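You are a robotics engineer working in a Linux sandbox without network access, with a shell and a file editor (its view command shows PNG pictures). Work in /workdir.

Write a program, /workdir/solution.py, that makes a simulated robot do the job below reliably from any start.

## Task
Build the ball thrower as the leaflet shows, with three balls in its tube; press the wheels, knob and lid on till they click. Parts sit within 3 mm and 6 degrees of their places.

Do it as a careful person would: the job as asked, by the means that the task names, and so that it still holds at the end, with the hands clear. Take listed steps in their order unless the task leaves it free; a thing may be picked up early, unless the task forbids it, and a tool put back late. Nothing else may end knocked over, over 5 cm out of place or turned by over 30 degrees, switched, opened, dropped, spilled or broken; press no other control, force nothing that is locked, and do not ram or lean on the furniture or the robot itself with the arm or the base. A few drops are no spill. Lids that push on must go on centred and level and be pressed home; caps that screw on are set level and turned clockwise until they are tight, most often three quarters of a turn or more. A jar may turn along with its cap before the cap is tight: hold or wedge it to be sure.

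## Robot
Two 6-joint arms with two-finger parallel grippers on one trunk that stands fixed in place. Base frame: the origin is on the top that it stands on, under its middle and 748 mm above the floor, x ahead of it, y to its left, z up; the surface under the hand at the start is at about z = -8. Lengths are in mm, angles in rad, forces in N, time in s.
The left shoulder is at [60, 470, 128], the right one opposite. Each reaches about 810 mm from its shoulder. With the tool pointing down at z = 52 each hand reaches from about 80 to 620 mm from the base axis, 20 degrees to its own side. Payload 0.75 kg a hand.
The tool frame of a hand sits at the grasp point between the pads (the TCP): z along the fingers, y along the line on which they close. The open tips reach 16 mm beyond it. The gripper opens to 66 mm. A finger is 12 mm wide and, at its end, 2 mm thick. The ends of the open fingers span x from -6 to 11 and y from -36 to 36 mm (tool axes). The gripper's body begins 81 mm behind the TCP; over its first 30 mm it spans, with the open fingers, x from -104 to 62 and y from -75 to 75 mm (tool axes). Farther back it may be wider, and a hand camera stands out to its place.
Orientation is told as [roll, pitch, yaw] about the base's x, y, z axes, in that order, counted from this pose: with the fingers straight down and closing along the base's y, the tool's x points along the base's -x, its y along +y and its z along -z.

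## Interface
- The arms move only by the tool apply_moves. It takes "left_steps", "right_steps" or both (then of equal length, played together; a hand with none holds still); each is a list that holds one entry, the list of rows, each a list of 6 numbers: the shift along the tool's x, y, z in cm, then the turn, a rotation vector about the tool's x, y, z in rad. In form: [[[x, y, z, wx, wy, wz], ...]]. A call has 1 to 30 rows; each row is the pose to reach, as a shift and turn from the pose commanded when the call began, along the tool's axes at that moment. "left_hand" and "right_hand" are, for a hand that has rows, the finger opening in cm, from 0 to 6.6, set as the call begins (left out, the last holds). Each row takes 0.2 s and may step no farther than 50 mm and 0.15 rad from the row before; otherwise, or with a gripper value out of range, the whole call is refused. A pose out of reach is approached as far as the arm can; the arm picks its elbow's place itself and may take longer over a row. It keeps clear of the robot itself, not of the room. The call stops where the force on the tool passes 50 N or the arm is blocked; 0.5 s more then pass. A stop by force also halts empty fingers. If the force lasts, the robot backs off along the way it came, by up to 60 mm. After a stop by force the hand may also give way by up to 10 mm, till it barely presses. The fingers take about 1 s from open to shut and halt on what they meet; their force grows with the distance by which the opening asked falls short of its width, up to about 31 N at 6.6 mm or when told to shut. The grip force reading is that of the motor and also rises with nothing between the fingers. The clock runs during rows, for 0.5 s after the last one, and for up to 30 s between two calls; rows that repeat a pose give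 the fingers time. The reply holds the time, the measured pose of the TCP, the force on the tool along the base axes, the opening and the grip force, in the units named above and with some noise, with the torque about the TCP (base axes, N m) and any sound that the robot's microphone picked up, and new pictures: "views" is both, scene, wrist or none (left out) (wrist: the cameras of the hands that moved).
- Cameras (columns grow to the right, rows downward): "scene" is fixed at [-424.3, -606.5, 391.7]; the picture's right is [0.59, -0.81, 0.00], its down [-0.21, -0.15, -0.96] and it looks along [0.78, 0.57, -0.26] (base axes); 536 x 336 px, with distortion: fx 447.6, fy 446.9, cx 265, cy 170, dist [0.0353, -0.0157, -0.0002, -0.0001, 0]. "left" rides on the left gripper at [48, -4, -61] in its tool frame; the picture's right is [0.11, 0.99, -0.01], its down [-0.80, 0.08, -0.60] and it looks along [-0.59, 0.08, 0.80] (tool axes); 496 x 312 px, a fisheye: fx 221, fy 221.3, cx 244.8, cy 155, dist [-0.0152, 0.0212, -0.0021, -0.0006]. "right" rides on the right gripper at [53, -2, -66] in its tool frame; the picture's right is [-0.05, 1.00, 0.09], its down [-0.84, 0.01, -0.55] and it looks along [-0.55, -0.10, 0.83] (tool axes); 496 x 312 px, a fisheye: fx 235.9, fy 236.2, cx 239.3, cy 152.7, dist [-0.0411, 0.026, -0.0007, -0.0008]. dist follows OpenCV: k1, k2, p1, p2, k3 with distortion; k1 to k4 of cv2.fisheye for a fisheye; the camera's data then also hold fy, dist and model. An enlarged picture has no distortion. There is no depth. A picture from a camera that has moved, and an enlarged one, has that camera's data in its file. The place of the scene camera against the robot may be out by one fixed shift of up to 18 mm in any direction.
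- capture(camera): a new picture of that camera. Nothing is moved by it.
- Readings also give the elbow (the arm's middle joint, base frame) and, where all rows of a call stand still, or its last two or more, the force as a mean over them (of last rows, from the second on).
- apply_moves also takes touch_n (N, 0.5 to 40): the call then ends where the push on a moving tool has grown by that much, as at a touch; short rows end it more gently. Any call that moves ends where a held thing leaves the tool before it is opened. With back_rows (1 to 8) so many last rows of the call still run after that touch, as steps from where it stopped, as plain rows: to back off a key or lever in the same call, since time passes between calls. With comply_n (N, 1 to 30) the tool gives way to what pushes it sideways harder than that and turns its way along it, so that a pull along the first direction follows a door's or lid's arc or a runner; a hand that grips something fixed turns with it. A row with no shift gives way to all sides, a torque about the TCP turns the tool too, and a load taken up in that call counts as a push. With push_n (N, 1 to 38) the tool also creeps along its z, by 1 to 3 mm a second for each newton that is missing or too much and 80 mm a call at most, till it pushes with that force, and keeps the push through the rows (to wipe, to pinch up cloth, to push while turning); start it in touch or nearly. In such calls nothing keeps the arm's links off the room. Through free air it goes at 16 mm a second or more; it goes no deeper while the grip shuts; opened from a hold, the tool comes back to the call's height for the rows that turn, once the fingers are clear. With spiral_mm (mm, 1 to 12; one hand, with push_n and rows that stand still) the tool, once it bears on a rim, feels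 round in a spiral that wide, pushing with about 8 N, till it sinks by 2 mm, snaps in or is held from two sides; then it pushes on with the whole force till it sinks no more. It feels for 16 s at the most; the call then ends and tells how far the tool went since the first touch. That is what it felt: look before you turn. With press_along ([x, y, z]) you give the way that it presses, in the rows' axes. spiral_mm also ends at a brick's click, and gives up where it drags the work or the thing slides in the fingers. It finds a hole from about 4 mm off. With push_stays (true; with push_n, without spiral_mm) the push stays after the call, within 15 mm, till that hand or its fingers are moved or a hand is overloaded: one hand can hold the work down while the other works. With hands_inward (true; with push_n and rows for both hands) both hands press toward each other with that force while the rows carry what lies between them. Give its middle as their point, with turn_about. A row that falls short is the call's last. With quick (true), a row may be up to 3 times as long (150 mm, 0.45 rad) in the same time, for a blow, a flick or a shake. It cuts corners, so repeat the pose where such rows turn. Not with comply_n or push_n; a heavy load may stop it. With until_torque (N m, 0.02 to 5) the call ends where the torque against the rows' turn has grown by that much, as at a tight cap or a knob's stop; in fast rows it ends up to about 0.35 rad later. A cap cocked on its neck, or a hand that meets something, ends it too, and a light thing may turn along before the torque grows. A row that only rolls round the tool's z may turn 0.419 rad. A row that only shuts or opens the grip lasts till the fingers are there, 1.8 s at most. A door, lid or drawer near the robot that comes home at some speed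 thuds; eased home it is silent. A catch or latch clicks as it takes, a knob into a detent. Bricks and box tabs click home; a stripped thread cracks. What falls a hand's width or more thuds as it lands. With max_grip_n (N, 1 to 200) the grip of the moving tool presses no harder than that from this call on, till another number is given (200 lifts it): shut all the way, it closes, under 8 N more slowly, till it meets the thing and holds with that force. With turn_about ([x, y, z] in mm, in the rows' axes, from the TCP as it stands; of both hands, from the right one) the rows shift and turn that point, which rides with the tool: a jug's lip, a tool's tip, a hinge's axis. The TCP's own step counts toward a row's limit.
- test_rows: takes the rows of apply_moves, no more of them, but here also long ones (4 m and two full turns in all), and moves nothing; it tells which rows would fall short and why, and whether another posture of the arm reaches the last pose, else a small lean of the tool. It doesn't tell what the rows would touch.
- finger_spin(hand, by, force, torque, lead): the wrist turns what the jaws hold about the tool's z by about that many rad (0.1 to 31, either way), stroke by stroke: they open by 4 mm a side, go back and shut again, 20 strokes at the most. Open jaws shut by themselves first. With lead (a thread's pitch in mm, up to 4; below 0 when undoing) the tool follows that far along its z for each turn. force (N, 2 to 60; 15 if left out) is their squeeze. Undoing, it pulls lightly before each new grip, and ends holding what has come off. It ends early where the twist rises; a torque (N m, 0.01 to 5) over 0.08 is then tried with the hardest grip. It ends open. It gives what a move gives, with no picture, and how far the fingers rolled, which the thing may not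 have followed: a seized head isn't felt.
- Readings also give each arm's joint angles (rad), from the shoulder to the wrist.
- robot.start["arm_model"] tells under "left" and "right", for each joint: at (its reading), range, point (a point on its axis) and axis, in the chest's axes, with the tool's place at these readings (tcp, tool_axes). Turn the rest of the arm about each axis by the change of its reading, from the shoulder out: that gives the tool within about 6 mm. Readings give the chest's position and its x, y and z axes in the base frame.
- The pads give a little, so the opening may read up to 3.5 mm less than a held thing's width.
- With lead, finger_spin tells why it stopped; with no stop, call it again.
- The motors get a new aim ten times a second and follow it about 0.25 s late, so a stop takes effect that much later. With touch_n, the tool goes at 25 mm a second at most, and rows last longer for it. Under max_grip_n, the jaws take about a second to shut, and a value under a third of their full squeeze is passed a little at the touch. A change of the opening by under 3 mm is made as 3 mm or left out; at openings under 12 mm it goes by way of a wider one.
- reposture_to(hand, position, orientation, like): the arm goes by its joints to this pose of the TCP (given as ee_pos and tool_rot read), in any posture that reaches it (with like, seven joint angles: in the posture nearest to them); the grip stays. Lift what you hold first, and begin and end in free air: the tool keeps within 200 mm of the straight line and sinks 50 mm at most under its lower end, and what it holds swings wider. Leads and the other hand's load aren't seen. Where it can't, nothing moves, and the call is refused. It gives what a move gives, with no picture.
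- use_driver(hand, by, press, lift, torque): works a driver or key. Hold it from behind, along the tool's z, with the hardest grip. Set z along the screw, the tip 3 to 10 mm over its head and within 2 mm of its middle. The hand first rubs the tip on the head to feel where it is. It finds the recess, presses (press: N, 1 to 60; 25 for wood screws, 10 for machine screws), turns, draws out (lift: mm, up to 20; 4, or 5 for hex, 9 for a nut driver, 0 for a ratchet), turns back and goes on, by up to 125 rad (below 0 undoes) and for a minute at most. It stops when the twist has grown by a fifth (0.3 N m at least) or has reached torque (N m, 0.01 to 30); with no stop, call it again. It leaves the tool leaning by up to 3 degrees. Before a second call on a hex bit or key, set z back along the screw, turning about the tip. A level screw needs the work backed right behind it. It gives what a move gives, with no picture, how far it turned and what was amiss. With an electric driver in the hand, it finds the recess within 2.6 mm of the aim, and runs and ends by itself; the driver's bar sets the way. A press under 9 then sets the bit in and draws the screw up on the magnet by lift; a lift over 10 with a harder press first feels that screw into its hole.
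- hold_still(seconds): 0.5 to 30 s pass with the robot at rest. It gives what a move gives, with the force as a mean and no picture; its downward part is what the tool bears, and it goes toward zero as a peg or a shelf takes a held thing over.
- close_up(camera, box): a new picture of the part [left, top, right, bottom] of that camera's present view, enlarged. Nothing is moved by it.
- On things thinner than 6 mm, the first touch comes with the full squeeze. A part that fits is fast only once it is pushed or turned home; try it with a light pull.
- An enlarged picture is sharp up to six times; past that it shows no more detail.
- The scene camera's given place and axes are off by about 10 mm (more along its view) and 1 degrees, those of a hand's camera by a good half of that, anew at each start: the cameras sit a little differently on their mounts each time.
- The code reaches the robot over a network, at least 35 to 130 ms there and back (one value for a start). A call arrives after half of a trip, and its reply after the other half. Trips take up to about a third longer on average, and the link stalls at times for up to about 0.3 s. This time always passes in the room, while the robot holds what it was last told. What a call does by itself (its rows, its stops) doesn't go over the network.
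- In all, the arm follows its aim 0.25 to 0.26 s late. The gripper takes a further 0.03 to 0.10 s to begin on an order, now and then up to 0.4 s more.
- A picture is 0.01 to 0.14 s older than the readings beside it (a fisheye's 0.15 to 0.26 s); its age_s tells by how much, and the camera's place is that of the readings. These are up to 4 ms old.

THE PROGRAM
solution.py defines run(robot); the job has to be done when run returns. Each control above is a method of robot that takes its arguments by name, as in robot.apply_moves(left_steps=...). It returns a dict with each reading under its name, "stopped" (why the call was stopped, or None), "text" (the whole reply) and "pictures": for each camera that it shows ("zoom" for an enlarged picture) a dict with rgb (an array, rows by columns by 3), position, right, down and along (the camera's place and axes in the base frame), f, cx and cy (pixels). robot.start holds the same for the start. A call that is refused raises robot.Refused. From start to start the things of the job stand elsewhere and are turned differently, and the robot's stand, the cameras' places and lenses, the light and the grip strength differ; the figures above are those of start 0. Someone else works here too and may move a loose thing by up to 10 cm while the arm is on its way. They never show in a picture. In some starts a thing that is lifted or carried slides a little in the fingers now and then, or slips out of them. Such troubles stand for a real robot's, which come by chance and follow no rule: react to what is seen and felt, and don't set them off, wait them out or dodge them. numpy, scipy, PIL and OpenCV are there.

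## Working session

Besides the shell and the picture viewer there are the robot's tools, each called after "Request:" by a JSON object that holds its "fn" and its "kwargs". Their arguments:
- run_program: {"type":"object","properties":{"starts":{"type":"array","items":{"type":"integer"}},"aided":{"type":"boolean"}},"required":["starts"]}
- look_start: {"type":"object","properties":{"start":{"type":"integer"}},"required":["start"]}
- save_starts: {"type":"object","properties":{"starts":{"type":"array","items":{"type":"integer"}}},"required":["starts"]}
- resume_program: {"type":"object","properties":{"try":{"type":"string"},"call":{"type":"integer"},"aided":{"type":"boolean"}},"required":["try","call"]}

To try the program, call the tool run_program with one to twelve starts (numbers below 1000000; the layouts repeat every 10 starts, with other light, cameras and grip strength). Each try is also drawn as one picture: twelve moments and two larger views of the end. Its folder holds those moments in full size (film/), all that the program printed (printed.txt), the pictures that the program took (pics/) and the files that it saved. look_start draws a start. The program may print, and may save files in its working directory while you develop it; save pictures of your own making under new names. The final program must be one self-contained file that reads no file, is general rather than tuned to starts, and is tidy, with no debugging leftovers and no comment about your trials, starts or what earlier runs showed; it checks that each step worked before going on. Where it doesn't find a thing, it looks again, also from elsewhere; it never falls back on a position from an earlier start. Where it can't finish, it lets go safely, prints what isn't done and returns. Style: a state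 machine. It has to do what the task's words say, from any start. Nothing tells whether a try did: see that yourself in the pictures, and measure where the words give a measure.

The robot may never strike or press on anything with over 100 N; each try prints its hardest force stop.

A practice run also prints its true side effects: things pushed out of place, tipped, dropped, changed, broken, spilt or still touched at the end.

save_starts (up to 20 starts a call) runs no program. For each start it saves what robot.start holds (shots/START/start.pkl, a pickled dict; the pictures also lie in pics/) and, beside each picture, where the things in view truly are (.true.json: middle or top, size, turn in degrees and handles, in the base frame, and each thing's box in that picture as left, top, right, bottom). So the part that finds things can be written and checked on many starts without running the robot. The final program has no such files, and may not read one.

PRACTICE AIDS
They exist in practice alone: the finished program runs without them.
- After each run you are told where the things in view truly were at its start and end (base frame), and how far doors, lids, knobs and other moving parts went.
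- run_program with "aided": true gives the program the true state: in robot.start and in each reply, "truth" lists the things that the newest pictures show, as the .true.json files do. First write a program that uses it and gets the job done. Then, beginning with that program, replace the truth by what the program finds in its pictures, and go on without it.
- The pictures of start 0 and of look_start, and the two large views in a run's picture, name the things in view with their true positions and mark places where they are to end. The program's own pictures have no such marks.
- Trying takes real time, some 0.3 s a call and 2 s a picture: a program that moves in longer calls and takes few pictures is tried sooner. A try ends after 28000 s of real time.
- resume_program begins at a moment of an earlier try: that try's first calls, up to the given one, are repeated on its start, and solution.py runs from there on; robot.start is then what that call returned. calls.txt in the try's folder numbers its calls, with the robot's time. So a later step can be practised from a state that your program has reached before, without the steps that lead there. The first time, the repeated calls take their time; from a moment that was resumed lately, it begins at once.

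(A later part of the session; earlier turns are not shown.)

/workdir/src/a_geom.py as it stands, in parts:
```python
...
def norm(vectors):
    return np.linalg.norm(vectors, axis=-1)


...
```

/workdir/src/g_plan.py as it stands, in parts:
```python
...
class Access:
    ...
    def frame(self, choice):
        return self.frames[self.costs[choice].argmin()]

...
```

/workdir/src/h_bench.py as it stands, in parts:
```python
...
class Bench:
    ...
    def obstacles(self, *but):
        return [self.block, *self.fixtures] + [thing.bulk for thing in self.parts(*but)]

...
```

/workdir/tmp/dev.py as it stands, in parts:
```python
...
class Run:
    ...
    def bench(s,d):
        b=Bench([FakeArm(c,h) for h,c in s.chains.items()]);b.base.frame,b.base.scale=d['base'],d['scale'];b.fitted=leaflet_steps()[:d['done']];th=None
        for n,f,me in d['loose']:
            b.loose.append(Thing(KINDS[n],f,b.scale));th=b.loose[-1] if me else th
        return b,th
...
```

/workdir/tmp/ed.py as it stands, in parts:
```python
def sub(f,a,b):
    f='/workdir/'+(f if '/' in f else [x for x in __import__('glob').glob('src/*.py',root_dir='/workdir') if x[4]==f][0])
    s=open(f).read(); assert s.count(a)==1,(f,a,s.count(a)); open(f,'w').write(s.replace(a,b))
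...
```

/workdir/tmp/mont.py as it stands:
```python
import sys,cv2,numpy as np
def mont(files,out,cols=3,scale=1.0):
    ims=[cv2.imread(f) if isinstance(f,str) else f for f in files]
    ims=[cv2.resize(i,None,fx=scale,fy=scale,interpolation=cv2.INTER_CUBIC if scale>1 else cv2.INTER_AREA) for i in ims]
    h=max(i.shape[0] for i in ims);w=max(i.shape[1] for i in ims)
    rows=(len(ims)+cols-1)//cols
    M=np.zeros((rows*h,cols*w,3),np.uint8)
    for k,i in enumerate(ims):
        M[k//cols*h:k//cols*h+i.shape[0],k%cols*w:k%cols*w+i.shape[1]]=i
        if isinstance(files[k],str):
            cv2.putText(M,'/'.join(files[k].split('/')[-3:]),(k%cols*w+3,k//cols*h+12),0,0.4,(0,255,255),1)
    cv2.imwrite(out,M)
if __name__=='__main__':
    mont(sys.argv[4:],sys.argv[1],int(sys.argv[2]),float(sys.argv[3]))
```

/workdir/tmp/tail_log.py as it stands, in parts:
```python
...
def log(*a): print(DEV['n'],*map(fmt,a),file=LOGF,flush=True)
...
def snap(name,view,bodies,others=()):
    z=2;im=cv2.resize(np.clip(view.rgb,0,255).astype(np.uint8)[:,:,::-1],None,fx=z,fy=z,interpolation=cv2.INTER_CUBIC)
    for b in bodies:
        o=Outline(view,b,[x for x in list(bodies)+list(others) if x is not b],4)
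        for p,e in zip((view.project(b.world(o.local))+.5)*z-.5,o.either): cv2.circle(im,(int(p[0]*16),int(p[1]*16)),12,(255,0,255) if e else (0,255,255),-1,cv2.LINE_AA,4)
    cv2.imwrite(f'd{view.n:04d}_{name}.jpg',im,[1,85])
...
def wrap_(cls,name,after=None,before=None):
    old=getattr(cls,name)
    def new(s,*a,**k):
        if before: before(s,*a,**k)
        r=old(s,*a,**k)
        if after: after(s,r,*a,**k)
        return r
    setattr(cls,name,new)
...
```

```bash
cd /workdir && cat src/h_bench.py
```

```text
# ---------------------------------------------------------------- what is known of the bench

SURE = {WHEEL: 0.5, GUARD: 0.55, RAMP: 0.58, BALL: 0.45, HOLDER: 0.35, LID: 0.5,
        BATTERY: 0.4, CHUTE: 0.55, MOTOR: 0.48, TUBE: 0.18, KNOB: 0.55}
SURE_NEAR = {TUBE: 0.3, BATTERY: 0.5, MOTOR: 0.55}


class Bench:
    """The base, the loose parts, the fitted parts and what else must not be hit."""

    def __init__(self, arms):
        self.arms, self.chains, self.base = arms, [arm.chain for arm in arms], Body(base_solids(), np.eye(4))
        self.loose, self.fitted, self.fixtures = [], [], [STAND]

    @property
    def table(self):
        return self.base.frame[2, 3]

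    @property
    def scale(self):
        return self.base.scale

    @property
    def block(self):
        return Body(BASE_BULK, self.base.frame, self.scale)

    def seat(self, step):
        return self.base.frame @ pose(step.seat * self.scale)

    def parts(self, *but):
        return ([Thing(step.kind, self.seat(step), self.scale) for step in self.fitted]
                + [thing for thing in self.loose if thing not in but])

    def of_kind(self, kind):
        return [thing for thing in self.loose if thing.kind is kind]

    def obstacles(self, *but):
        return [self.block, *self.fixtures] + [thing.bulk for thing in self.parts(*but)]

    def backdrop(self, *but):
        return [self.base, STAND, *self.parts(*but)]

    def calibrate(self, shots):
        """Finds the base, and by it the scale of the kit, the table's height and the errors of both arms."""
        chart = hints(shots, [("blue", DECK, 220, 0)], 0, 1) * (np.abs(GRID[..., 1]) < 320)
        self.base.frame = pose(next(peaks(chart, 100, 1)))
        deck, mounts, sightings = self.base.world(around(120, 20, (DECK,))), [chain.mount for chain in self.chains], []
        for shot in sorted(shots, key=lambda shot: -worth(shot, deck, ())):
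            known = min(sum(sighting.chain is shot.chain for sighting in sightings), 3)
            turns = np.arange(48) * np.pi / 24 if not sightings else (0,) if known == 3 else (-0.1, 0, 0.1)
            seen, fit = sight_base(shot, self.base, (80, 40, 40, 12)[known], turns)
            if fit.share < 0.55 or fit.count < 60:
                continue
            if not sightings:
                self.base.frame = flat_pose(*seen.frame[:3, 3], yaw_of(seen.frame))
            sightings.append(Sighting(shot, seen, fit))
            for chain, mount in zip(self.chains, mounts):
                chain.offsets, chain.mount = np.zeros(6), mount
            calibrate(self.chains, sightings, self.base)
            for other in shots:
                other.place()
        return all(sum(sighting.chain is chain for sighting in sightings) >= 5 for chain in self.chains)

    def sight(self, shot):
        """The base as this shot shows it, or None; the bench follows where it has slid to."""
        seen = Body(self.base.solids, self.base.frame, self.scale)
        fit = Fit([shot], seen, stiffness((5, 5, 2), (0.008, 0.008, 0.03)), self.parts(), (10, 5, 3, 2))
        if fit.share < 0.5 or fit.count < 40:
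            return None
        self.base.frame = flat_pose(*seen.frame[:2, 3], self.table, yaw_of(seen.frame))
        return seen

    def sits(self, shot, step, thing):
        """Whether the shot shows the thing down in its seat."""
        base, others = self.sight(shot) or self.base, self.backdrop(thing)
        thing.frame = seat = base.frame @ pose(step.seat * self.scale)
        aside = 2 if step.fall or step.kind is GUARD else 0.3
        Fit([shot], thing, stiffness((aside, aside, 4), 0.004), others, (10, 5, 3, 2))
        near = norm(gap(thing.frame, seat)[:3]) < (9 if step.fall else 4)
        return near and agreement([shot], thing, others) > 0.6 * SURE[step.kind]

    def is_home(self, thing, step):
        """Whether a part that needs no press has fallen right into its seat."""
        misses = [gap(thing.frame, seat) * (1, 1, 1, 50, 50, 25) for seat in self.seat(step) @ thing.kind.turns]
        return not step.clicks and norm(np.array(misses)).min() < (12 if step.fall else 5)

    def relocate(self, shots):
        """Finds the base again, also if it has been moved."""
        frame, deck = self.base.frame, self.base.world(around(120, 20, (DECK,)))
        for shot in sorted(shots, key=lambda shot: -worth(shot, deck, ()))[:4]:
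            seen, _ = sight_base(shot, self.base, 120, np.arange(-6, 7) * 0.12)
            self.base.frame = flat_pose(*seen.frame[:2, 3], self.table, yaw_of(seen.frame))
            if self.sight(shot):
                return True
            self.base.frame = frame
        return False

    def find_parts(self, shots, kinds):
        """Searches the whole table for these parts, and the places where they were last seen."""
        known, self.loose, self.fixtures = self.loose, [], [STAND]
        for kind, sure in SURE.items():
            if kind is BATTERY:
                self.fixtures.append(find_leaflet(shots, self.block, self.parts()))
            others, wanted = [self.block, *self.fixtures, *self.parts()], kinds.count(kind)
            found = list(candidates(shots, kind, self.table, self.scale, others, wanted + 3)) if wanted else []
            found += [match(best_views(shots, apply(thing.frame, thing.skin), others, 4), thing, [thing.frame], others, 12)
                      for thing in known if thing.kind is kind]
            for score, thing in sorted(found, key=lambda pair: -pair[0]):
                if wanted and score > sure and (kind is HOLDER or all(other.bulk.distance(thing.middle) > 5 for other in self.loose)):
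                    self.loose.append(thing)
                    wanted -= 1

    def suspects(self, shots, step):
        """Where the part for this step may have got to, the likeliest place first."""
        kind, scale, others = step.kind, self.scale, [self.base, *self.fixtures, *self.parts(*self.of_kind(step.kind))]
        found = [*candidates(shots, kind, self.table, scale, others, 4), *strays(shots, kind, self.base, others, 4)]
        found += [match(best_views(shots, apply(thing.frame, thing.skin), others, 4), thing, [thing.frame], others, 6)
                  for thing in [*self.of_kind(kind), Thing(kind, self.seat(step), scale)]]
        ranked = best(found, len(found))
        return [thing for n, thing in enumerate(ranked) if all(other.bulk.distance(thing.middle) > 8 for other in ranked[:n])]

    def resting_place(self, arm, thing, hold, origin):
        """Where to put a thing down again as it is now held: best where it came from."""
        obstacles, kind = self.obstacles(thing), thing.kind
        spare = free_places(thing, kind.rests[0], self.table, [arm.chain.shoulder], obstacles)
        places = np.vstack([[origin.frame]] + [place @ kind.turns for place in spare])
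        costs = reach_costs(arm, [hold], places, obstacles, self.table)[0]
        return origin.frame if kind is BALL or costs[0] < min(costs.min() + 3, HOPELESS) else places[costs.argmin()]

    def access(self, thing, frame, *gone, extra=0):
        return Access(self.arms, thing, frame, self.obstacles(thing, *gone), self.table, extra)

    def stops(self, thing, arms, *barred, face=0):
        """Places on the table at which these arms can put a thing down; each face costs more than the one before."""
        shoulders, obstacles = [arm.chain.shoulder for arm in arms], [*self.obstacles(thing), *barred]
        return [self.access(thing, place, extra=7 * face)
                for place in free_places(thing, thing.kind.rests[face], self.table, shoulders, obstacles)]

    def plan_righting(self, thing):
        """The leg that stands a fallen part upright on the table, or else brings it nearer to that."""
        start, plans = self.access(thing, thing.frame), []
        for face in np.flatnonzero(thing.kind.rests[:, 2] >= 0):
            plans += [[Leg(start, stop)] for arm, costs in zip(self.arms, start.costs) if costs.min() < HOPELESS
                      for stop in self.stops(thing, [arm], face=face)]
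            if cheapest(plans)[0] < 7 * face + 12:
                break
        return cheapest(plans)

    def plan(self, step):
        """The legs that bring a part to its seat: at once, by way of the table, or after a neighbour has been set aside."""
        things, seat = self.of_kind(step.kind), raised(self.seat(step), step.fall * self.scale)
        things = [thing for thing in things if thing.fallen or thing.heights.min() > self.table + 20][:1] or things
        if things[0].fallen:
            return self.plan_righting(things[0])

        def direct(thing, *gone):
            return Leg(self.access(thing, thing.frame, *gone), self.access(thing, seat, *gone))

        plans = [[direct(thing)] for thing in things]
        if cheapest(plans)[0] > 7:
            plans += [[Leg(leg.start, stop), Leg(stop, leg.goal)] for leg, in plans for stop in self.stops(leg.start.thing, self.arms)]
        for thing, other in itertools.product(things, self.loose):
            movable = other.kind not in (HOLDER, BALL, thing.kind) and norm(other.middle - thing.middle) < 180
            if movable and cheapest(plans)[0] > 10:
                then, aside = direct(thing, other), self.plan_aside(other, thing)[1]
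                plans += [aside + [then]] + [aside + [Leg(then.start, legs[0].goal), legs[1]] for legs in plans
                                             if len(legs) == 2 and legs[0].start.thing is thing]
        return cheapest(plans)

    def plan_aside(self, neighbour, thing):
        arm = min(self.arms, key=lambda arm: norm(arm.chain.shoulder - neighbour.middle))
        start, barred = self.access(neighbour, neighbour.frame), Body([disc(130, 200, 1, "table")], thing.frame)
        return cheapest([[Leg(start, stop)] for stop in self.stops(neighbour, [arm], barred)])
```

```bash
cd /workdir && cat src/i_job.py
```

```text
# ---------------------------------------------------------------- the job, as a state machine

VIEWPOINTS = [(300, 470, -1.57), (170, 370, -0.8), (420, 370, -1.9), (290, 300, -1.3), (130, 230, -0.35),
              (380, 210, -2.1), (170, 90, -0.5), (300, 130, -1.4), (250, 60, 0.1)]
CEILING = 340
PATIENCE = 7
MOST_GRASPS = 16


class Job:
    """Each state is a method that gives the next state, or raises Trouble."""

    def __init__(self, robot):
        self.robot = robot
        self.arms = [Arm(robot, hand) for hand in ("left", "right")]
        self.bench = Bench(self.arms)
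        self.todo, self.calibrated, self.stale, self.mislaid = leaflet_steps(), False, True, False
        self.rounds = self.setbacks = self.grasps = 0
        self.arm = self.thing = self.hold = self.held = self.origin = self.place = self.turned = self.clicks = None

    def run(self):
        state = self.survey
        while state:
            try:
                state = state()
            except (Trouble, self.robot.Refused, ValueError, cv2.error) as trouble:
                print("Trouble:", trouble)
                self.setbacks += 1
                state = self.recover if self.setbacks <= PATIENCE else self.finish if self.setbacks <= PATIENCE + 3 else None
        print("Not done: " + ", ".join(step.kind.name for step in self.todo) if self.todo else "The ball thrower is built.")

    # ---- helpers

    @property
    def step(self):
        return self.todo[0]

    def travel(self, arm, goal):
        points, load = hand_points(arm.opening), self.thing if arm is self.arm and self.held is not None else None
        if load:
            points = np.r_[points, apply(self.held, load.skin)]
        arm.move(*route(arm, goal, points, self.bench.obstacles(load), self.bench.table))

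    def park(self, arm):
        goal = tool_pose((300, arm.side * 470, 250), -arm.side * np.pi / 2)
        if norm(gap(goal, arm.tool) * (1, 1, 1, 100, 100, 100)) > 30:
            self.travel(arm, goal)

    def clear_of_things(self, goal, room):
        while clearance(apply(goal, hand_points(WIDE)), self.bench.obstacles()) < room and goal[2, 3] < CEILING:
            goal = raised(goal, 20)
        return goal

    def withdraw(self):
        self.arm.move(self.arm.chain.within_reach(self.clear_of_things(self.arm.tool, 10)))

    def viewpoints(self, arm):
        """Poses to look over the table from, other ones in each round and always well above the things."""
        aside = 40 * min(self.rounds, 1) * np.array([np.cos(2.4 * self.rounds), np.sin(2.4 * self.rounds)])
        for x, y, yaw in VIEWPOINTS:
            goal = tool_pose((x + aside[0], arm.side * (y + aside[1]), 250 if y > 150 else 215), arm.side * (yaw + aside[0] / 100))
            goal = self.clear_of_things(goal, 35)
            if goal[2, 3] < CEILING:
                yield arm.chain.within_reach(goal)

    def over_thing(self, height):
        """A pose this far above the chosen thing from which the camera has it well in view."""
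        tool = raised(self.thing.frame @ self.hold.frame, self.finger_depth() + height)
        if not self.thing.fallen:
            return tool
        return self.arm.chain.within_reach(self.clear_of_things(tool_pose(tool[:3, 3], np.arctan2(-tool[0, 1], tool[1, 1])), 8))

    def look_round(self, thing):
        """Pictures of a thing from near by and from several sides."""
        arm, other = sorted(self.arms, key=lambda arm: norm(arm.chain.shoulder - thing.middle))
        self.park(other)
        outward, shots = thing.middle - arm.chain.shoulder, []
        for yaw in np.arctan2(outward[1], outward[0]) + np.array([-2.3, -0.8, 0.8, 2.3]):
            spot = (*thing.middle[:2] - 45 * np.array([np.cos(yaw), np.sin(yaw)]), thing.heights.max() + 45)
            goal = arm.chain.within_reach(self.clear_of_things(tool_pose(spot, yaw), 25))
            if arm.chain.leeway(goal) > 0.1 and not arm.crowding(goal, WIDE):
                self.travel(arm, goal)
                shots.append(arm.look())
        return shots

    def look_over(self, height):
        """Pictures of the chosen thing from this far above its grip; the long guard is also seen from across."""
        arm, above, points, obstacles = self.arm, self.over_thing(height), hand_points(WIDE), self.bench.obstacles()
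        arm.move(above)
        shots = [arm.look()]
        for angle in (1.57, -1.57, 1.1, -1.1) if self.thing.kind is GUARD else ():
            sweep = np.array([nudged(above, np.r_[UP * 25, UP * angle * share]) for share in np.linspace(0, 1, 6)])
            if arm.chain.leeway(sweep).min() > 0.1 and clearance(carried(sweep, points), obstacles).min() > 15:
                arm.move(sweep[0], sweep[-1])
                shots.append(arm.look())
                arm.move(sweep[0])
                break
        return shots

    def holding(self):
        """Whether the thing is in the fingers; a ball is held so lightly that only the camera can tell."""
        arm, thing = self.arm, self.thing
        if thing.kind is BALL:
            ball = thing.at(arm.tool @ self.held)
            return Fit([arm.look()], ball, stiffness(3, 0.001), self.bench.backdrop(thing), (12, 6, 3, 2)).share > 0.35
        return 0.6 * self.hold.width < arm.opening < self.hold.width + 4

    def take_hold(self):
        self.held = inverse(self.arm.tool) @ self.thing.frame
        self.hold = Hold(inverse(self.held), self.hold.width)

    def inspect_load(self, fresh=False):
        """Looks at how the thing sits in the fingers; once gripped, it can only slide down or swing about the pads."""
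        arm, thing, others = self.arm, self.thing, self.bench.backdrop(self.thing)
        shot = arm.look()
        if not self.holding():
            raise Trouble(f"the {thing.kind.name} is not in the fingers")
        thing.frame = arm.tool @ self.held
        prior = stiffness((0.8, 0.5, 2), (0.005, 0.008, 0.001), arm.tool) if fresh else stiffness((0.15, 0.15, 3), 0.001)
        fit = Fit([shot], thing, prior, others, (12, 6, 3, 2), anchor=arm.tool @ inverse(self.hold.frame))
        if fit.share < 0.5 and thing.kind is not BALL:
            swung, score = find_swing(shot, thing, arm.tool, others), agreement([shot], thing, others)
            if swung.share > fit.share + 0.2 and agreement([shot], thing.at(swung.frame), others) > max(score, 0.45):
                thing.frame, fresh = swung.frame, True
        self.held = inverse(arm.tool) @ thing.frame
        if fresh:
            self.take_hold()
        return shot

    def sight_seat(self):
        """Where the held part has to go, as its own hand's camera sees it."""
        base, kind = self.bench.sight(self.inspect_load()), self.step.kind
        if not base:
            raise Trouble("the base is not where it was")
        if tilt_of(self.thing.frame) > 0.15:
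            raise Trouble(f"the {kind.name} has swung in the fingers")
        seat = raised(base.frame @ pose(self.step.seat * base.scale) @ self.turned, self.step.fall * base.scale)
        return flat_pose(*seat[:3, 3], yaw_of(self.thing.frame if kind.round else seat))

    def work_down(self, goal, point):
        """Eases a part that has entered its socket down, with a little wiggling; tells whether it has reached its seat."""
        arm, play, seat = self.arm, 3.5 if self.step.clicks else 2.0, self.sight_seat()
        above = self.thing.frame[2, 3] - seat[2, 3]
        if above > play:
            goal = raised(goal, arm.miss(goal, point)[2] - above)
            for attempt in range(10):
                wiggle = np.array([0.8 * np.cos(2.4 * attempt), 0.8 * np.sin(2.4 * attempt), 0, 0, 0, 0.006 * (-1) ** attempt])
                arm.sink(nudged(goal, min(attempt, 3) * wiggle), arm.miss(goal, point)[2] - (5 if arm.touches() else 9))
                if arm.miss(goal, point)[2] < play:
                    break
            seat = self.sight_seat()
        rim = apply(self.thing.frame, self.thing.skin[::2])
        return self.thing.frame[2, 3] - seat[2, 3] < play + 1.5 and np.ptp(rim[:, 2]) < 7

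    def let_go(self):
        """Opens the fingers and draws them off: upward, or along themselves where the part overhangs them."""
        arm, thing = self.arm, self.thing
        arm.move(arm.tool)
        thing.frame, self.held = arm.tool @ self.held, None
        arm.grip(self.hold.opening)
        rise = np.array([raised(arm.tool, height) for height in range(0, 100, 4)])
        way = UP if clearance(carried(rise, hand_points(self.hold.width + 16)), [thing]).min() > 0 else -arm.tool[:3, 2]
        arm.move(shifted(arm.tool, way * (self.finger_depth() + 12)), stride=8)

    def finger_depth(self):
        return self.thing.heights.max() - apply(self.thing.frame @ self.hold.frame, TIPS)[2]

    def tick_off(self, thing):
        self.bench.loose.remove(thing)
        self.bench.fitted.append(self.todo.pop(0))
        self.setbacks = self.grasps = 0

    # ---- states

    def survey(self):
        bench, shots = self.bench, []
        for arm in self.arms:
            self.park(arm)
            arm.grip(WIDE)
        for arm in self.arms:
            if not self.calibrated:
                arm.chain.find_camera(self.robot.capture(camera=arm.hand)["pictures"][arm.hand], arm.opening)
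            for goal in self.viewpoints(arm):
                self.travel(arm, goal)
                shots.append(arm.look())
            self.park(arm)
        self.rounds += 1
        if not (bench.relocate(shots) if self.calibrated else bench.calibrate(shots)):
            raise Trouble("the base was not found")
        self.calibrated, self.stale = True, False
        bench.find_parts(shots, [HOLDER] + [step.kind for step in self.todo])
        return functools.partial(self.search, shots) if self.mislaid else self.choose

    def search(self, shots):
        bench, kind, self.mislaid = self.bench, self.step.kind, False
        wanted, found = sum(step.kind is kind for step in self.todo), []
        suspects = bench.suspects(shots, self.step)[:wanted + 3]
        bench.loose = [thing for thing in bench.loose if thing.kind is not kind] + suspects
        others = bench.backdrop(*suspects)
        for suspect in suspects:
            near = self.look_round(suspect) if len(found) < wanted else []
            score, thing = identify(near, suspect, others) if near else (0, None)
            if score > SURE_NEAR.get(kind, 0.6) and all(other.bulk.distance(thing.middle) > 5 for other in found):
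                found.append(thing)
        bench.loose = [thing for thing in bench.loose if thing.kind is not kind] + found
        return self.choose

    def choose(self):
        if not self.todo or self.setbacks >= PATIENCE or self.grasps >= MOST_GRASPS:
            return self.finish
        if self.stale:
            return self.survey
        bench, kind = self.bench, self.step.kind
        if not bench.of_kind(kind):
            raise Trouble(f"no {kind.name} was found")
        for thing in bench.of_kind(kind):
            if bench.is_home(thing, self.step):
                self.tick_off(thing)
                return self.choose
        cost, legs = bench.plan(self.step)
        if cost > HOPELESS:
            raise Trouble(f"there is no way to bring the {kind.name} to its place")
        leg = legs[0]
        self.arm, self.hold, self.thing = self.arms[leg.choice[0]], leg.start.holds[leg.choice[1]], leg.start.thing
        self.thing.frame, goal = leg.start.frame(leg.choice), leg.goal.frame(leg.choice)
        self.place = goal if len(legs) > 1 or self.thing.fallen else None
        self.turned = flat_pose(0, 0, 0, yaw_of(goal) - yaw_of(bench.base.frame))
        return self.approach

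    def approach(self):
        arm, thing, kind = self.arm, self.thing, self.thing.kind
        others = self.bench.backdrop(thing)
        self.park(next(other for other in self.arms if other is not arm))
        arm.grip(WIDE if thing.fallen else self.hold.opening, 1)
        self.travel(arm, self.over_thing(45))
        yaws = (0,) if kind.round and not thing.fallen else (0, -0.12, 0.12)
        score, seen = match([arm.look()], thing, [nudged(thing.frame, np.r_[0, 0, 0, UP * yaw]) for yaw in yaws], others, 24)
        for _ in range(3 if score > 0.6 * SURE[kind] else 0):
            thing.frame, before = seen.frame, seen.middle
            shots = self.look_over(14)
            fit = Fit(shots, seen, seen.prior(8, 0.1), others, (14, 8, 4, 2))
            if agreement(shots[-1:], seen, others) < 0.7 * SURE[kind]:
                break
            if norm(seen.middle - before) < 3 and fit.share > 0.42:
                thing.frame = seen.frame
                return self.grasp
        raise Trouble(f"the {kind.name} is not where it was")

    def grasp(self):
        arm, thing = self.arm, self.thing
        goal, depth = thing.frame @ self.hold.frame, self.finger_depth()
        self.origin, self.grasps = thing.at(thing.frame), self.grasps + 1
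        arm.shunned.append(goal)
        if thing.fallen:
            arm.grip(self.hold.opening, 1)
            self.travel(arm, raised(goal, depth + 12))
        arm.hover(goal, PINCH, depth + 4)
        if arm.lower(goal, PINCH, depth, 0) > 4:
            raise Trouble(f"the fingers did not get round the {thing.kind.name}")
        if thing.kind is BALL:
            arm.pinch(self.hold.width)
        else:
            arm.grip(0, 7)
        askew = gap(inverse(goal) @ arm.tool, np.eye(4)) * (1, 0, 1, 0, 1, 0)
        self.hold = Hold(self.hold.frame @ pose(askew[:3], askew[3:]), self.hold.width)
        self.held, self.clicks = inverse(self.hold.frame), arm.clicks
        if not self.holding():
            raise Trouble(f"the fingers missed the {thing.kind.name}")
        arm.shunned.pop()
        arm.move(raised(arm.tool, 30), stride=12)
        self.inspect_load(fresh=True)
        return self.seat if self.place is None else self.set_down

    def set_down(self):
        arm, goal, point = self.arm, self.place @ inverse(self.held), self.held[:3, 3]
        self.travel(arm, raised(goal, 35))
        if arm.lower(goal, point, 30, 8, force=11) < 10:
            arm.lower(goal, point, 5, -8)
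        self.let_go()
        self.thing.frame, self.thing.propped = self.place, self.thing.propped and self.place is self.origin.frame
        self.withdraw()
        return self.choose

    def seat(self):
        arm, step, bench = self.arm, self.step, self.bench
        entry = step.entry * bench.scale
        self.travel(arm, raised(bench.seat(step) @ self.turned, step.fall * bench.scale + entry + 30) @ inverse(self.held))
        seat, searches = self.sight_seat(), {}
        for _ in range(9):
            arm.move(raised(seat, entry + 12) @ inverse(self.held))
            seat = self.sight_seat()
            search = searches.setdefault(self.hold, SocketSearch(step.kind, arm.tool))
            for peck in range(4):
                x, y, yaw = search.best()
                goal, point = nudged(seat, np.array([x, y, 0, 0, 0, yaw])) @ inverse(self.held), self.held[:3, 3]
                if peck:
                    arm.sink(goal, entry + 12, entry + 8, entry + 4)
                else:
                    arm.hover(goal, point, entry + 4)
                entered = arm.lower(goal, point, entry, 0 if step.fall else -3) < entry - 3.5
                if entered and (step.fall or self.work_down(goal, point)):
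                    self.let_go()
                    return self.press if step.clicks else self.check
                miss = arm.miss(goal, point)
                search.rule_out(miss[[0, 1, 3]] + (x, y, yaw))
                arm.sink(goal, entry + 4, entry + 12)
                arm.trim(point, 0.5 * miss)
        arm.shunned.append(seat @ inverse(self.held))
        raise Trouble(f"the {step.kind.name} does not go in")

    def press(self):
        arm, kind = self.arm, self.step.kind
        if arm.clicks == self.clicks:
            arm.grip(0.45 * self.hold.width)
            goal = shifted(arm.tool, self.thing.world(UP * kind.size[2]) - apply(arm.tool, TIPS))
            arm.hover(goal, TIPS, 6)
            arm.lower(goal, TIPS, 2, -3)
            touch = arm.tool
            for force in range(10, 62, 5):
                arm.push(touch, TIPS, force)
                if arm.clicks > self.clicks or arm.load > 39:
                    break
            arm.push(touch, TIPS, 0)
            arm.move(raised(touch, 20))
        if arm.clicks == self.clicks:
            raise Trouble(f"the {kind.name} did not click")
        return self.check

    def check(self):
        thing, step, bench = self.thing, self.step, self.bench
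        for height in (25, 50):
            thing.frame = raised(bench.seat(step) @ self.turned, step.fall * bench.scale)
            if step.clicks or all(bench.sits(shot, step, thing) for shot in self.look_over(height)):
                self.tick_off(thing)
                self.withdraw()
                return self.choose
        raise Trouble(f"the {step.kind.name} does not sit in its place")

    def recover(self):
        arm, thing, self.stale = self.arm, self.thing, True
        self.mislaid |= self.setbacks > 1 and bool(self.todo)
        if self.held is not None:
            arm.play([arm.aim] * 3)
            thing.frame = arm.tool @ self.held
            lost = arm.opening < 3 or thing.kind is BALL and not self.holding()
            if lost or thing.heights.min() < self.origin.heights.min() + 6:
                self.held, self.mislaid = None, True
                arm.grip(self.hold.opening)
        if arm and arm.tool[2, 3] < 300:
            arm.move(arm.chain.within_reach(raised(arm.tool, 50)), stride=15)
        if self.held is None:
            return self.choose
        thing.frame = arm.tool @ self.held
        self.take_hold()
        self.place = self.bench.resting_place(arm, thing, self.hold, self.origin)
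        return self.set_down

    def finish(self):
        if self.held is not None:
            depth = self.thing.at(self.arm.tool @ self.held).heights.min() - self.bench.table
            self.arm.lower(raised(self.arm.tool, -depth), PINCH, depth - 3, -6)
            self.let_go()
        for arm in self.arms:
            self.park(arm)


def run(robot):
    Job(robot).run()
```

```bash
cd /workdir && cat tmp/tail_log.py; echo ------; cat tmp/tail_drop.py; echo ------; cat tmp/mkresume.py; echo ------; cat tmp/t10.py; echo -----; cat tmp/ed.py; echo ----; cat tmp/sum.py; cat tmp/lg.sh
```

```text
# ======== development only: logging ========
import pickle,time,traceback
np.set_printoptions(precision=1,suppress=True,linewidth=250)
LOGF=open('log.txt','w');DEV=dict(n=0,job=None,truth={},shots=[],pic=0,state='',fit=None,snaps=[])
def fmt(x):
    if isinstance(x,np.ndarray): return '['+' '.join(fmt(float(v)) for v in x.ravel())+']'
    if isinstance(x,float): return ('%.1f'%x).replace('0.','.') if abs(x)<1 else '%.1f'%x if abs(x)<20 else '%.0f'%x
    return str(x)
def log(*a): print(DEV['n'],*map(fmt,a),file=LOGF,flush=True)
def mrad(g): return np.r_[g[:3],g[3:]*1000]
def snap(name,view,bodies,others=()):
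    z=2;im=cv2.resize(np.clip(view.rgb,0,255).astype(np.uint8)[:,:,::-1],None,fx=z,fy=z,interpolation=cv2.INTER_CUBIC)
    for b in bodies:
        o=Outline(view,b,[x for x in list(bodies)+list(others) if x is not b],4)
        for p,e in zip((view.project(b.world(o.local))+.5)*z-.5,o.either): cv2.circle(im,(int(p[0]*16),int(p[1]*16)),12,(255,0,255) if e else (0,255,255),-1,cv2.LINE_AA,4)
    cv2.imwrite(f'd{view.n:04d}_{name}.jpg',im,[1,85])
class Spy:
    def __init__(s,r): s.r=r;s.start=r.start;s.Refused=r.Refused
    def __getattr__(s,name):
        def f(**k):
            r=getattr(s.r,name)(**k);DEV['n']+=1;DEV['last']=r
            txt=[l for l in r['text'].split('\n') if l and not l.startswith(('left_','right_','t:','chest','left j','right j'))]
            if txt and name=='apply_moves': log('  TEXT',DEV['state'],txt)
            for t in r.get('truth') or []:
                if 'leaflet' in t['name']: continue
                old=DEV['truth'].setdefault(t['name'],[]);c=np.array(t['centre']);j=DEV['job']
                if j and j.held is not None and j.thing.kind.name in t['name'].split()[-1:]+['battery'*('battery' in t['name'])]:
                    d=c-apply(j.arm.tool@j.held,UP*j.thing.kind.size[2]/2*j.thing.scale)
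                    if norm(d)<25: DEV['heldtruth']=(j.arm.tool[:3,:3].T@d,t['tilt']);continue
                if j and j.thing and j.thing.kind.name in t['name'].split()[-1:]+['battery'*('battery' in t['name'])] and DEV['state'] in('grasp','seat','press','check','set_down'):
                    if DEV['state'] in('press','check') or j.held is None: old.append(c)
                    continue
                if not any(norm(c-o)<6 for o in old):
                    if len(old)>={'wheel motor':2,'green throwing wheel':2,'yellow practice ball':3}.get(t['name'],1) and DEV['state'] not in('check',): log('  MOVED',t['name'],c,'tilt',t['tilt'],'from',min(old,key=lambda o:norm(c-o)))
                    old.append(c)
            return r
        return f
def wrap_(cls,name,after=None,before=None):
    old=getattr(cls,name)
    def new(s,*a,**k):
        if before: before(s,*a,**k)
        r=old(s,*a,**k)
        if after: after(s,r,*a,**k)
        return r
    setattr(cls,name,new)
def _look(s,r):
    j=DEV['job'];r.n=DEV['n'];p=dict(DEV['last']['pictures'][s.hand]);p['rgb']=None
    DEV['shots'].append(dict(n=r.n,hand=s.hand,pic=p,read=r.read,opening=s.opening,truth=DEV['last'].get('truth'),state=DEV['state'],offsets=s.chain.offsets,mount=s.chain.mount,round=j.rounds,
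        base=j.bench.base.frame,scale=j.bench.scale,done=len(j.bench.fitted),loose=[(t.kind.name,t.frame,t is j.thing) for t in j.bench.loose],held=j.held))
wrap_(Arm,'look',_look)
wrap_(Arm,'lower',lambda s,r,g,p,e,f,**k:log('  lower',s.miss(g,p)*(1,1,1,1000),'entry',float(e),'F',float(s.load)))
wrap_(Arm,'push',lambda s,r,g,p,f:log('  push',f,s.miss(g,p)[:3],np.array(s.reply[s.hand+'_force'])) if f>=25 else None)
wrap_(Bench,'plan',lambda s,r,*a:log('plan %.1f'%r[0],len(r[1])) if r[0]>3 else None)
wrap_(Job,'work_down',lambda s,r,g,p:log('  work',float(DEV['n']-DEV['n0']),r,'above',s.thing.frame[2,3]-DEV['seat'][2,3],np.array(s.arm.reply[s.arm.hand+'_force'])),lambda s,*a:DEV.update(n0=DEV['n']+1))
wrap_(Arm,'crowding',lambda s,r,t,o:log('  crowding',r,t[:3,3]) if r else None)
_match=match
def match(views,kind,frames,*a,**k):
    DEV['quiet']=True;r=_match(views,kind,frames,*a,**k);DEV['quiet']=False
    if DEV['state']=='approach': log('  match',gap(r[1].frame,frames[0])*(1,1,1,0,0,1000),'%.2f'%r[0])
    return r
_swing=find_swing
def find_swing(shot,thing,tool,others):
    DEV['quiet']=True;r=_swing(shot,thing,tool,others);DEV['quiet']=False;g=gap(r.frame,thing.frame);R=tool[:3,:3].T
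    log('  SWING',R@g[:3],R@g[3:]*1000,'%.2f'%r.share);return r
wrap_(SocketSearch,'best',lambda s,r:DEV.update(guess=r))
wrap_(Job,'sight_seat',lambda s,r:DEV.update(seat=r))
def _letgo(s):
    if DEV['state']=='seat': g=gap(s.arm.tool@s.held,DEV['seat']);R=s.arm.tool[:3,:3].T;B=s.bench.base.frame[:3,:3].T;log(' SEATED',s.thing.kind.name,'tool',R@g[:3],'base',B@g[:3],g[3:]*1000)
wrap_(Job,'let_go',before=_letgo)
def _fit0(s,views,body,*a,**k): s.f0=body.frame
def _fit(s,r,views,body,prior,others=(),*a,**k):
    if DEV['state']=='survey' or len(views)!=1 or DEV.get('quiet'): return
    R=views[0].fingers[0].frame[:3,:3].T;g=gap(body.frame,s.f0);name=body.kind.name if isinstance(body,Thing) else 'base'
    log('  fit',name,R@g[:3],R@g[3:]*1000,'%.2f'%s.share,s.count,'agree %.2f'%agreement(views,body,others) if name!='base' else '',*(DEV.pop('heldtruth',())))
    if name!='base': snap(DEV['state']+'_'+name,views[0],[body],others)
wrap_(Fit,'__init__',_fit,_fit0)
def _enter(name):
    def f(s,*a): DEV['state']=name
    return f
for _n in('survey','choose','approach','grasp','set_down','seat','press','check','recover','finish'): wrap_(Job,_n,before=_enter(_n))
wrap_(Job,'survey',lambda s,r:log('SURVEY %.3f'%s.bench.scale,s.bench.base.frame[:3,3],*[t.kind.name+fmt(t.middle) for t in s.bench.loose]))
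wrap_(Job,'choose',lambda s,r:log('==',s.thing.kind.name,s.arm.hand,'relay '+fmt(s.place[:3,3]) if s.place is not None else '','lean %.2f'%np.arccos(-s.hold.frame[2,2]),'t',time.time()-DEV['t0']) if s.todo else None)
_print=print
def print(*a,**k):
    _print(*a,**k)
    if 'file' not in k: log('PRINT',DEV['state'],*a)
    if 'file' not in k and isinstance(a[-1],Exception) and not isinstance(a[-1],Trouble): log(traceback.format_exc())
def run(robot):
    DEV['t0']=time.time();DEV['job']=Job(Spy(robot))
    try: DEV['job'].run()
    finally:
        st={k:v for k,v in robot.start.items()};pickle.dump((DEV['shots'],st),open('log.pkl','wb'));log('END',time.time()-DEV['t0'])
------

# ======== development only: lets go in mid-carry ========
DEV['dropped']=set();DEV['rng']=None;DEV.setdefault('limit',2);DEV.setdefault('share',1.0)
_travel=Job.travel;_choose=Job.choose
def travel(s,arm,goal):
    if DEV['rng'] is None: DEV['rng']=np.random.default_rng(int(abs(s.arms[0].chain.offsets.sum())*1e7))
    if DEV['state']!='seat' or s.held is None or id(s.step) in DEV['dropped']: return _travel(s,arm,goal)
    DEV['dropped'].add(id(s.step))
    if DEV['rng'].random()>DEV['share']*{'ball':.4,'motor':.6,'wheel':.6}.get(s.thing.kind.name,1): return _travel(s,arm,goal)
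    points=np.r_[hand_points(arm.opening),apply(s.held,s.thing.skin)];goals=tuple(route(arm,goal,points,s.bench.obstacles(s.thing)))
    path=np.vstack([arm.chain.line(a,b,30) for a,b in zip((arm.tool,)+goals,goals)]);k=DEV['rng'].integers(2,len(path)+1)
    arm.target=arm.read;arm.glide(path[:k]);f=arm.tool@s.held
    log('DROP',s.thing.kind.name,f[:3,3],'over base',s.bench.base.local(f[:3,3]),k,len(path))
    arm.glide(path[k-1:k+2],**{arm.hand+'_hand':min(s.hold.width+8,66)/10});arm.grip(0,5)
    raise Trouble('the held thing left the tool')
def choose(s):
    if s.todo and s.setbacks>=DEV['limit']:
        st=s.todo.pop(0);s.setbacks=0;log('SKIP',st.kind.name)
        s.todo=[t for t in s.todo if not(st.kind is TUBE or st.kind is MOTOR and t.kind is WHEEL and t.seat[1]==st.seat[1] or st.kind is BALL and t.kind is BALL)]
        if DEV.get('surveyed',0)>DEV['n']-6: s.stale=False
    return _choose(s)
wrap_(Job,'survey',lambda s,r:DEV.update(surveyed=DEV['n']))
Job.travel=travel;Job.choose=choose
def _print(*a,**k):
    if 'file' in k: __builtins__['print'](*a,**k) if isinstance(__builtins__,dict) else __builtins__.print(*a,**k)
------
"""mkresume.py run:call [run:call ...] > tmp/tail_res.py ; the state is chosen by the nearest hand readings; use after tail_log"""
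import sys,pickle,base64,zlib,numpy as np,re
out=[]
for a in sys.argv[1:]:
    run,call=a.split(':');call=int(call)
    S,st=pickle.load(open(f'/workdir/runs/{run}/log.pkl','rb'))
    d=[s for s in S if s['n']<=call and s['loose']][-1]
    t=float([l for l in open(f'/workdir/runs/{run}/calls.txt') if l.split()[0]==str(call)][0].split()[1])
    mounts={h:[s for s in S if s['hand']==h][-1] for h in('left','right')}
    st={k:v for k,v in st.items() if k not in('text','truth')};st['pictures']={h:{**p,'rgb':np.zeros((4,4,3))} for h,p in st['pictures'].items()}
    out.append(dict(t=t,start=st,chains={h:(m['offsets'],m['mount']) for h,m in mounts.items()},**{k:d[k] for k in('base','scale','done','loose')}))
print(f'''

import base64,zlib
SAVED=pickle.loads(zlib.decompress(base64.b64decode({base64.b64encode(zlib.compress(pickle.dumps(out)))!r})))
def restore(robot):
    d=min(SAVED,key=lambda d:abs(d['t']-robot.start['t']));spy=Spy(robot);now=robot.start;spy.start=d['start'];job=Job(spy);DEV['t0']=time.time();DEV['job']=job
    for arm in job.arms:
        arm.chain.offsets,arm.chain.mount=d['chains'][arm.hand]
        if arm.hand+'_ee_pos' not in now: now=robot.hold_still(seconds=0.5)
        arm.note(now);arm.restart()
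    b=job.bench;b.base.frame,b.base.scale=d['base'],d['scale'];b.fitted,job.todo=job.todo[:d['done']],job.todo[d['done']:]
    K={{k.name:k for k in(CHUTE,MOTOR,WHEEL,RAMP,GUARD,KNOB,BATTERY,TUBE,BALL,LID,HOLDER)}}
    for n,f,me in d['loose']:
        b.loose.append(Thing(K[n],f,b.scale))
        if me: job.thing=b.loose[-1]
    job.calibrated,job.rounds=True,1
    return job
def run(robot):
    job=restore(robot)
    try: job.run()
    finally: pickle.dump((DEV['shots'],job.robot.start),open('log.pkl','wb'));log('END',time.time()-DEV['t0'])
''')
------
from dev import *
from multiprocessing import Pool
D=pickle.load(open('/workdir/tmp/drops.pkl','rb'))
def lean(T): return np.degrees(np.arctan2(-T[2,0],-T[2,2]))
def one(i):
    d=D[i];t=d['t'];k=KINDS[d['kind']];r=Run(d['run']);dd=[x for x in r.S if x['state']=='survey' and x['round']==d['round']][-1];b=r.bench(r.S[min([x is dd for x in r.S].index(True)+1,len(r.S)-1)])[0];t0=time.time()
    lf,lc,H=pickle.load(open(f'/workdir/tmp/cache/h{i}.pkl','rb'));b.fixtures.append(Body([Hull(lc,'white')],lf))
    th=Thing(k,H[0][1],b.scale,H[0][2]);b.loose=[x for x in b.loose if x.kind is not k]+[th]
    if not th.fallen or (t and norm(th.middle-t['centre'])>15): return ''
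    out='%d %s up%s at%s:'%(i,k.name,th.frame[2,:3].round(1),th.middle.round())
    for n in range(4):
        c,legs=b.plan_righting(th)
        if c>HOPELESS: out+=' HOPELESS %.0f'%c;break
        l=legs[0];h=l.start.holds[l.choice[1]];g=l.goal.frame(l.choice)
        out+=' [%.1f %s w%d %d>%d up%s]'%(c,'LR'[l.choice[0]],h.width,lean(l.start.frame(l.choice)@h.frame),lean(g@h.frame),'xyz'[np.abs(g[2,:3]).argmax()]);th.frame,th.propped=g,False
        if not th.fallen: break
    return out+' %.0fs\n'%(time.time()-t0)
if __name__=='__main__':
    for k in KINDS.values():
        if k is not HOLDER: print(k.name,len(holds_for(k,1.,False)),len(k.grips)*11,len(holds_for(k,1.,True)),end='; ')
    ids=[i for i,d in enumerate(D) if d['kind'] in sys.argv[1:] or str(i) in sys.argv[1:] or len(sys.argv)<2];ids.sort(key=lambda i:D[i]['kind'])
    for l in Pool(2).imap(one,ids): print(l.replace('. ',' ').replace('  ',' ').replace('-0 ','0 '),end='',flush=True)
-----
def sub(f,a,b):
    f='/workdir/'+(f if '/' in f else [x for x in __import__('glob').glob('src/*.py',root_dir='/workdir') if x[4]==f][0])
    s=open(f).read(); assert s.count(a)==1,(f,a,s.count(a)); open(f,'w').write(s.replace(a,b))
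def between(f,a,b,new):
    f='/workdir/'+(f if '/' in f else [x for x in __import__('glob').glob('src/*.py',root_dir='/workdir') if x[4]==f][0])
    s=open(f).read(); assert s.count(a)==1,(f,a,s.count(a)); i=s.index(a); j=s.index(b,i+1) if b else len(s); open(f,'w').write(s[:i]+new+s[j:])
----
import sys,glob,re
for d in sorted(sum([glob.glob(f'/workdir/runs/{a}*') for a in sys.argv[1:]],[]),key=lambda s:(len(s),s)):
    out=[];L=open(d+'/log.txt').read().split('\n')
    for l in L:
        w=l.split()
        if len(w)>2 and w[1]=='==': out.append([{'ball':'o'}.get(w[2],w[2][:2])+('>' if 'relay' in l else ''),-1,''])
        elif out and ' lower ' in l and not re.search(r'entry (2.0|30|8.0) ',l): out[-1][1]+=1
        elif out and 'Trouble' in l: out[-1][2]+='!%s'%w[0]+''.join(c for k,c in(('left the tool','S'),('not where','M'),('reach','R'),('go in','G'),('swung','W'),('sit in','P'),('click','C'),('was found','N'),('force','F')) if k in l)
        elif out and ' work ' in l and float(w[2])>1.5: out[-1][2]+='w'+'x'*('False' in l)
        elif out and 'SWING' in l: out[-1][2]+='~'
    out=[o for o,p in zip(out,[['','','']]+out) if not('!' in p[2] and o[1]<0 and not o[2])]
    print(d.split('start')[1],' '.join(f'{a}{b if b>1 else ""}{c}' for a,b,c in out),L[-2].split()[-1])
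#!/bin/sh
# lg.sh run_start from to
awk -v a=$2 -v b=$3 '$1>=a && $1<=b' /workdir/runs/$1/log.txt | sed 's/the commanded pose is now the measured one//; s/hand out of reach, approached as far as the arm can//' | cut -c1-${4:-150}
```

```bash
cd /workdir && cat > /tmp/e.py <<'EOF'
import sys;sys.path.insert(0,'/workdir/tmp')
from ed import *
sub('tmp/tail_log.py',"for _n in('survey','choose',","for _n in('survey','search','choose',")
sub('tmp/tail_log.py',"if DEV['state']=='survey' or len(views)!=1","if DEV['state'] in('survey','search') or len(views)!=1")
sub('tmp/tail_log.py',"'t',time.time()-DEV['t0']) if s.todo else None)","'fallen'*bool(s.thing.fallen),'t',time.time()-DEV['t0']) if r==s.approach else None)")
sub('tmp/tail_log.py',"_print=print\n",'''_identify=identify
def identify(views,suspect,others):
    r=_identify(views,suspect,others);t=r[1];name=t.kind.name
    tr=[x for d in DEV['shots'][-len(views):] for x in d['truth'] or [] if name in x['name'].split()[-1:]+['battery'*('battery' in x['name'])]]
    x=min(tr,key=lambda x:norm(t.middle-x['centre']),default=None)
    log(' IDENT',name,len(views),'%.2f'%r[0],t.middle,'up',t.frame[2,:3],'propped'*t.propped,'true',*((t.middle-x['centre'],x['tilt']) if x else ()))
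    DEV.setdefault('idents',[]).append(dict(n=[v.n for v in views],kind=name,frame=suspect.frame,propped=suspect.propped,found=t.frame,score=r[0],truth=x))
    snap('ident_'+name,views[-1],[t],others);pickle.dump(DEV['idents'],open('idents.pkl','wb'))
    return r
wrap_(Arm,'pinch',lambda s,r,w:log('  pinch',float(w),float(s.opening),'calls',DEV['n']-DEV['n0']),lambda s,w:DEV.update(n0=DEV['n']))
wrap_(Job,'tick_off',lambda s,r,t:log(' HOME',t.kind.name) if DEV['state']=='choose' else None)
_print=print
''')
sub('tmp/tail_drop.py',"s.bench.obstacles(s.thing)))","s.bench.obstacles(s.thing),s.bench.table))")
EOF
python3 /tmp/e.py; cat tmp/dev.py | head -70; cd tmp; time python3 t10.py 3 27 65 7
```

```text
import os
os.environ['OMP_NUM_THREADS']='1';os.environ['OPENBLAS_NUM_THREADS']='1'
import glob,sys,pickle,time,json,os
sys.path.insert(0,'/workdir/tmp')
from mont import mont
for _f in sorted(glob.glob('/workdir/src/[a-y]_*.py')): exec(compile(open(_f).read(),_f,'exec'))
np.set_printoptions(precision=2,suppress=True,linewidth=200)
def draw(view,bodies,others=(),z=2,density=3,crop=None):
    im=cv2.resize(np.clip(view.rgb,0,255).astype(np.uint8)[:,:,::-1],None,fx=z,fy=z,interpolation=cv2.INTER_CUBIC)
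    allp=[]
    for b in bodies:
        o=Outline(view,b,[x for x in list(bodies)+list(others) if x is not b],density)
        P=(view.project(b.world(o.local))+.5)*z-.5;allp.append(P)
        for p,e in zip(P,o.either):
            cv2.circle(im,(int(p[0]*16),int(p[1]*16)),12,(255,0,255) if e else (0,255,255),-1,cv2.LINE_AA,4)
    if crop and len(allp[0]):
        P=allp[0];c=(P.min(0)+P.max(0))/2;h=max((P.max(0)-P.min(0)).max()/2+10*z,40)
        im=cv2.resize(cv2.getRectSubPix(im,(int(2*h),int(2*h)),tuple(map(float,c))),(crop,crop),interpolation=cv2.INTER_AREA)
    return im
def tframe(t): return flat_pose(t['centre'][0],t['centre'][1],t['foot_top_z'][0],np.radians(t['yaw']))
from scipy.spatial.transform import Rotation as Ro
def toolpose(r,h):
    T=np.eye(4);T[:3,:3]=Ro.from_euler('xyz',r[h+'_tool_rot']).as_matrix()@np.diag([-1,1,-1.]);T[:3,3]=r[h+'_ee_pos'];return T
def paramfit(build,P,items,free,spans,sig=3.,verbose=True,density=5):
    """items: dicts with views, body, prior, anchor, others, arg"""
    P=dict(P);P0=dict(P)
    for span in spans:
        n=len(free);H=np.eye(n)/sig**2;g=np.array([(P0[k]-P[k])/sig**2 for k in free]);back=[];cache={};allr=[]
        for it in items:
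            arg=it.get('arg',())
            if arg not in cache: cache[arg]=(build(P,*arg),[build({**P,k:P[k]+1e-6} ,*arg) for k in free])
            S,SP=cache[arg];b=it['body'];b.solids=S;A=[];B=[];sh=[];st=[]
            for vi,v in enumerate(it['views']):
                o=Outline(v,b,it['others'][vi] if 'others' in it else (),density)
                if len(o.local)<5: continue
                sp=density*max(norm(v.eye-b.frame[:3,3]),60)/v.focal[0]/b.scale;le=b.local(v.eye)
                pts=b.world(o.local);px=v.project(pts)
                slope=np.einsum('nkc,nc->nk',v.project(pts[:,None]+.01*np.eye(3))-px[:,None],o.across)/.01
                E0=[s.edges(le,sp)[0] for s in S];cols=[]
                for Sp in SP:
                    E=[]
                    for s0,s,e0 in zip(S,Sp,E0):
                        same=all(np.array_equal(getattr(s,a,0),getattr(s0,a,0)) for a in('corners','rings','origin','radius'))
                        e=e0 if same else s.edges(le,sp)[0]
                        E.append(e if e.shape==e0.shape else e0)
                    d=(np.vstack(E)[o.index]-o.local)/1e-6;d[norm(d)>50]=0
                    cols.append(((d*b.scale@b.frame[:3,:3].T)*slope).sum(1))
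                A.append(np.c_[slope,np.cross(pts-b.frame[:3,3],slope)]);B.append(np.array(cols).T);s_,t_=o.search(px,span);sh.append(s_);st.append(t_)
            if not A: continue
            A=np.vstack(A);B=np.vstack(B);sh=np.concatenate(sh);st=np.concatenate(st)
            w=np.clip((st-1)/6,0,1)/(1+(sh/max(.8,.5*span))**2)**2/max(1,.3*span)**2;allr.append(sh[st>3])
            Haa=A.T@(A*w[:,None])+it['prior'];Hab=A.T@(B*w[:,None]);ga=A.T@(w*sh)+it['prior']@gap(it['anchor'],b.frame)
            Hi=np.linalg.inv(Haa);H+=B.T@(B*w[:,None])-Hab.T@Hi@Hab;g+=B.T@(w*sh)-Hab.T@Hi@ga;back.append((b,Hi,Hab,ga))
        d=np.linalg.solve(H,g)
        for k,x in zip(free,d): P[k]+=x
        for b,Hi,Hab,ga in back: b.frame=nudged(b.frame,Hi@(ga-Hab@d))
        allr=np.concatenate(allr)
        if verbose: print(span,'med',np.median(np.abs(allr)).round(3),'in1',(np.abs(allr)<1).mean().round(3),flush=True)
    sd=np.sqrt(np.diag(np.linalg.inv(H)))
    print(', '.join(f'{k}={P[k]:.2f}'+(f'(±{s:.1f})' if s>.15 else '') for k,s in zip(free,sd)))
    for it in items: it['body'].solids=build(P,*it.get('arg',()))
    return P
KINDS={k.name:k for k in(CHUTE,MOTOR,WHEEL,RAMP,GUARD,KNOB,BATTERY,TUBE,BALL,LID,HOLDER)}
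def kind_of(name):
    return BATTERY if 'battery' in name else KINDS.get(name.split()[-1])
class FakeArm:
    def __init__(s,c,h): s.chain,s.hand,s.shunned=c,h,[]
    def crowding(s,*a): return 0
class Run:
    def __init__(s,name):
chute 33 33 265; motor 11 11 64; wheel 11 11 64; ramp 44 44 256; guard 33 33 217; knob 11 11 64; battery 44 44 256; tube 11 11 45; ball 11 11 64; lid 11 11 64; 3 ramp up[ 0.6 0 -0.8] at[202 -54 40.]: [14.3 R w42 28>-22 upx] [7.5 R w42 0>0 upx] [7.5 R w42 0>0 upx] [7.5 R w42 0>0 upx] 16s
27 ramp up[1 0 0.] at[ 390 -210  9.]: HOPELESS inf 0s
65 ramp up[ 0.9 -0.2 -0.3] at[314  5 46.]: HOPELESS inf 0s
7 tube up[ 1 0 -0.] at[98 52 20.]: HOPELESS 56 7s
real	0m16.589s
user	0m23.406s
sys	0m0.408s
```

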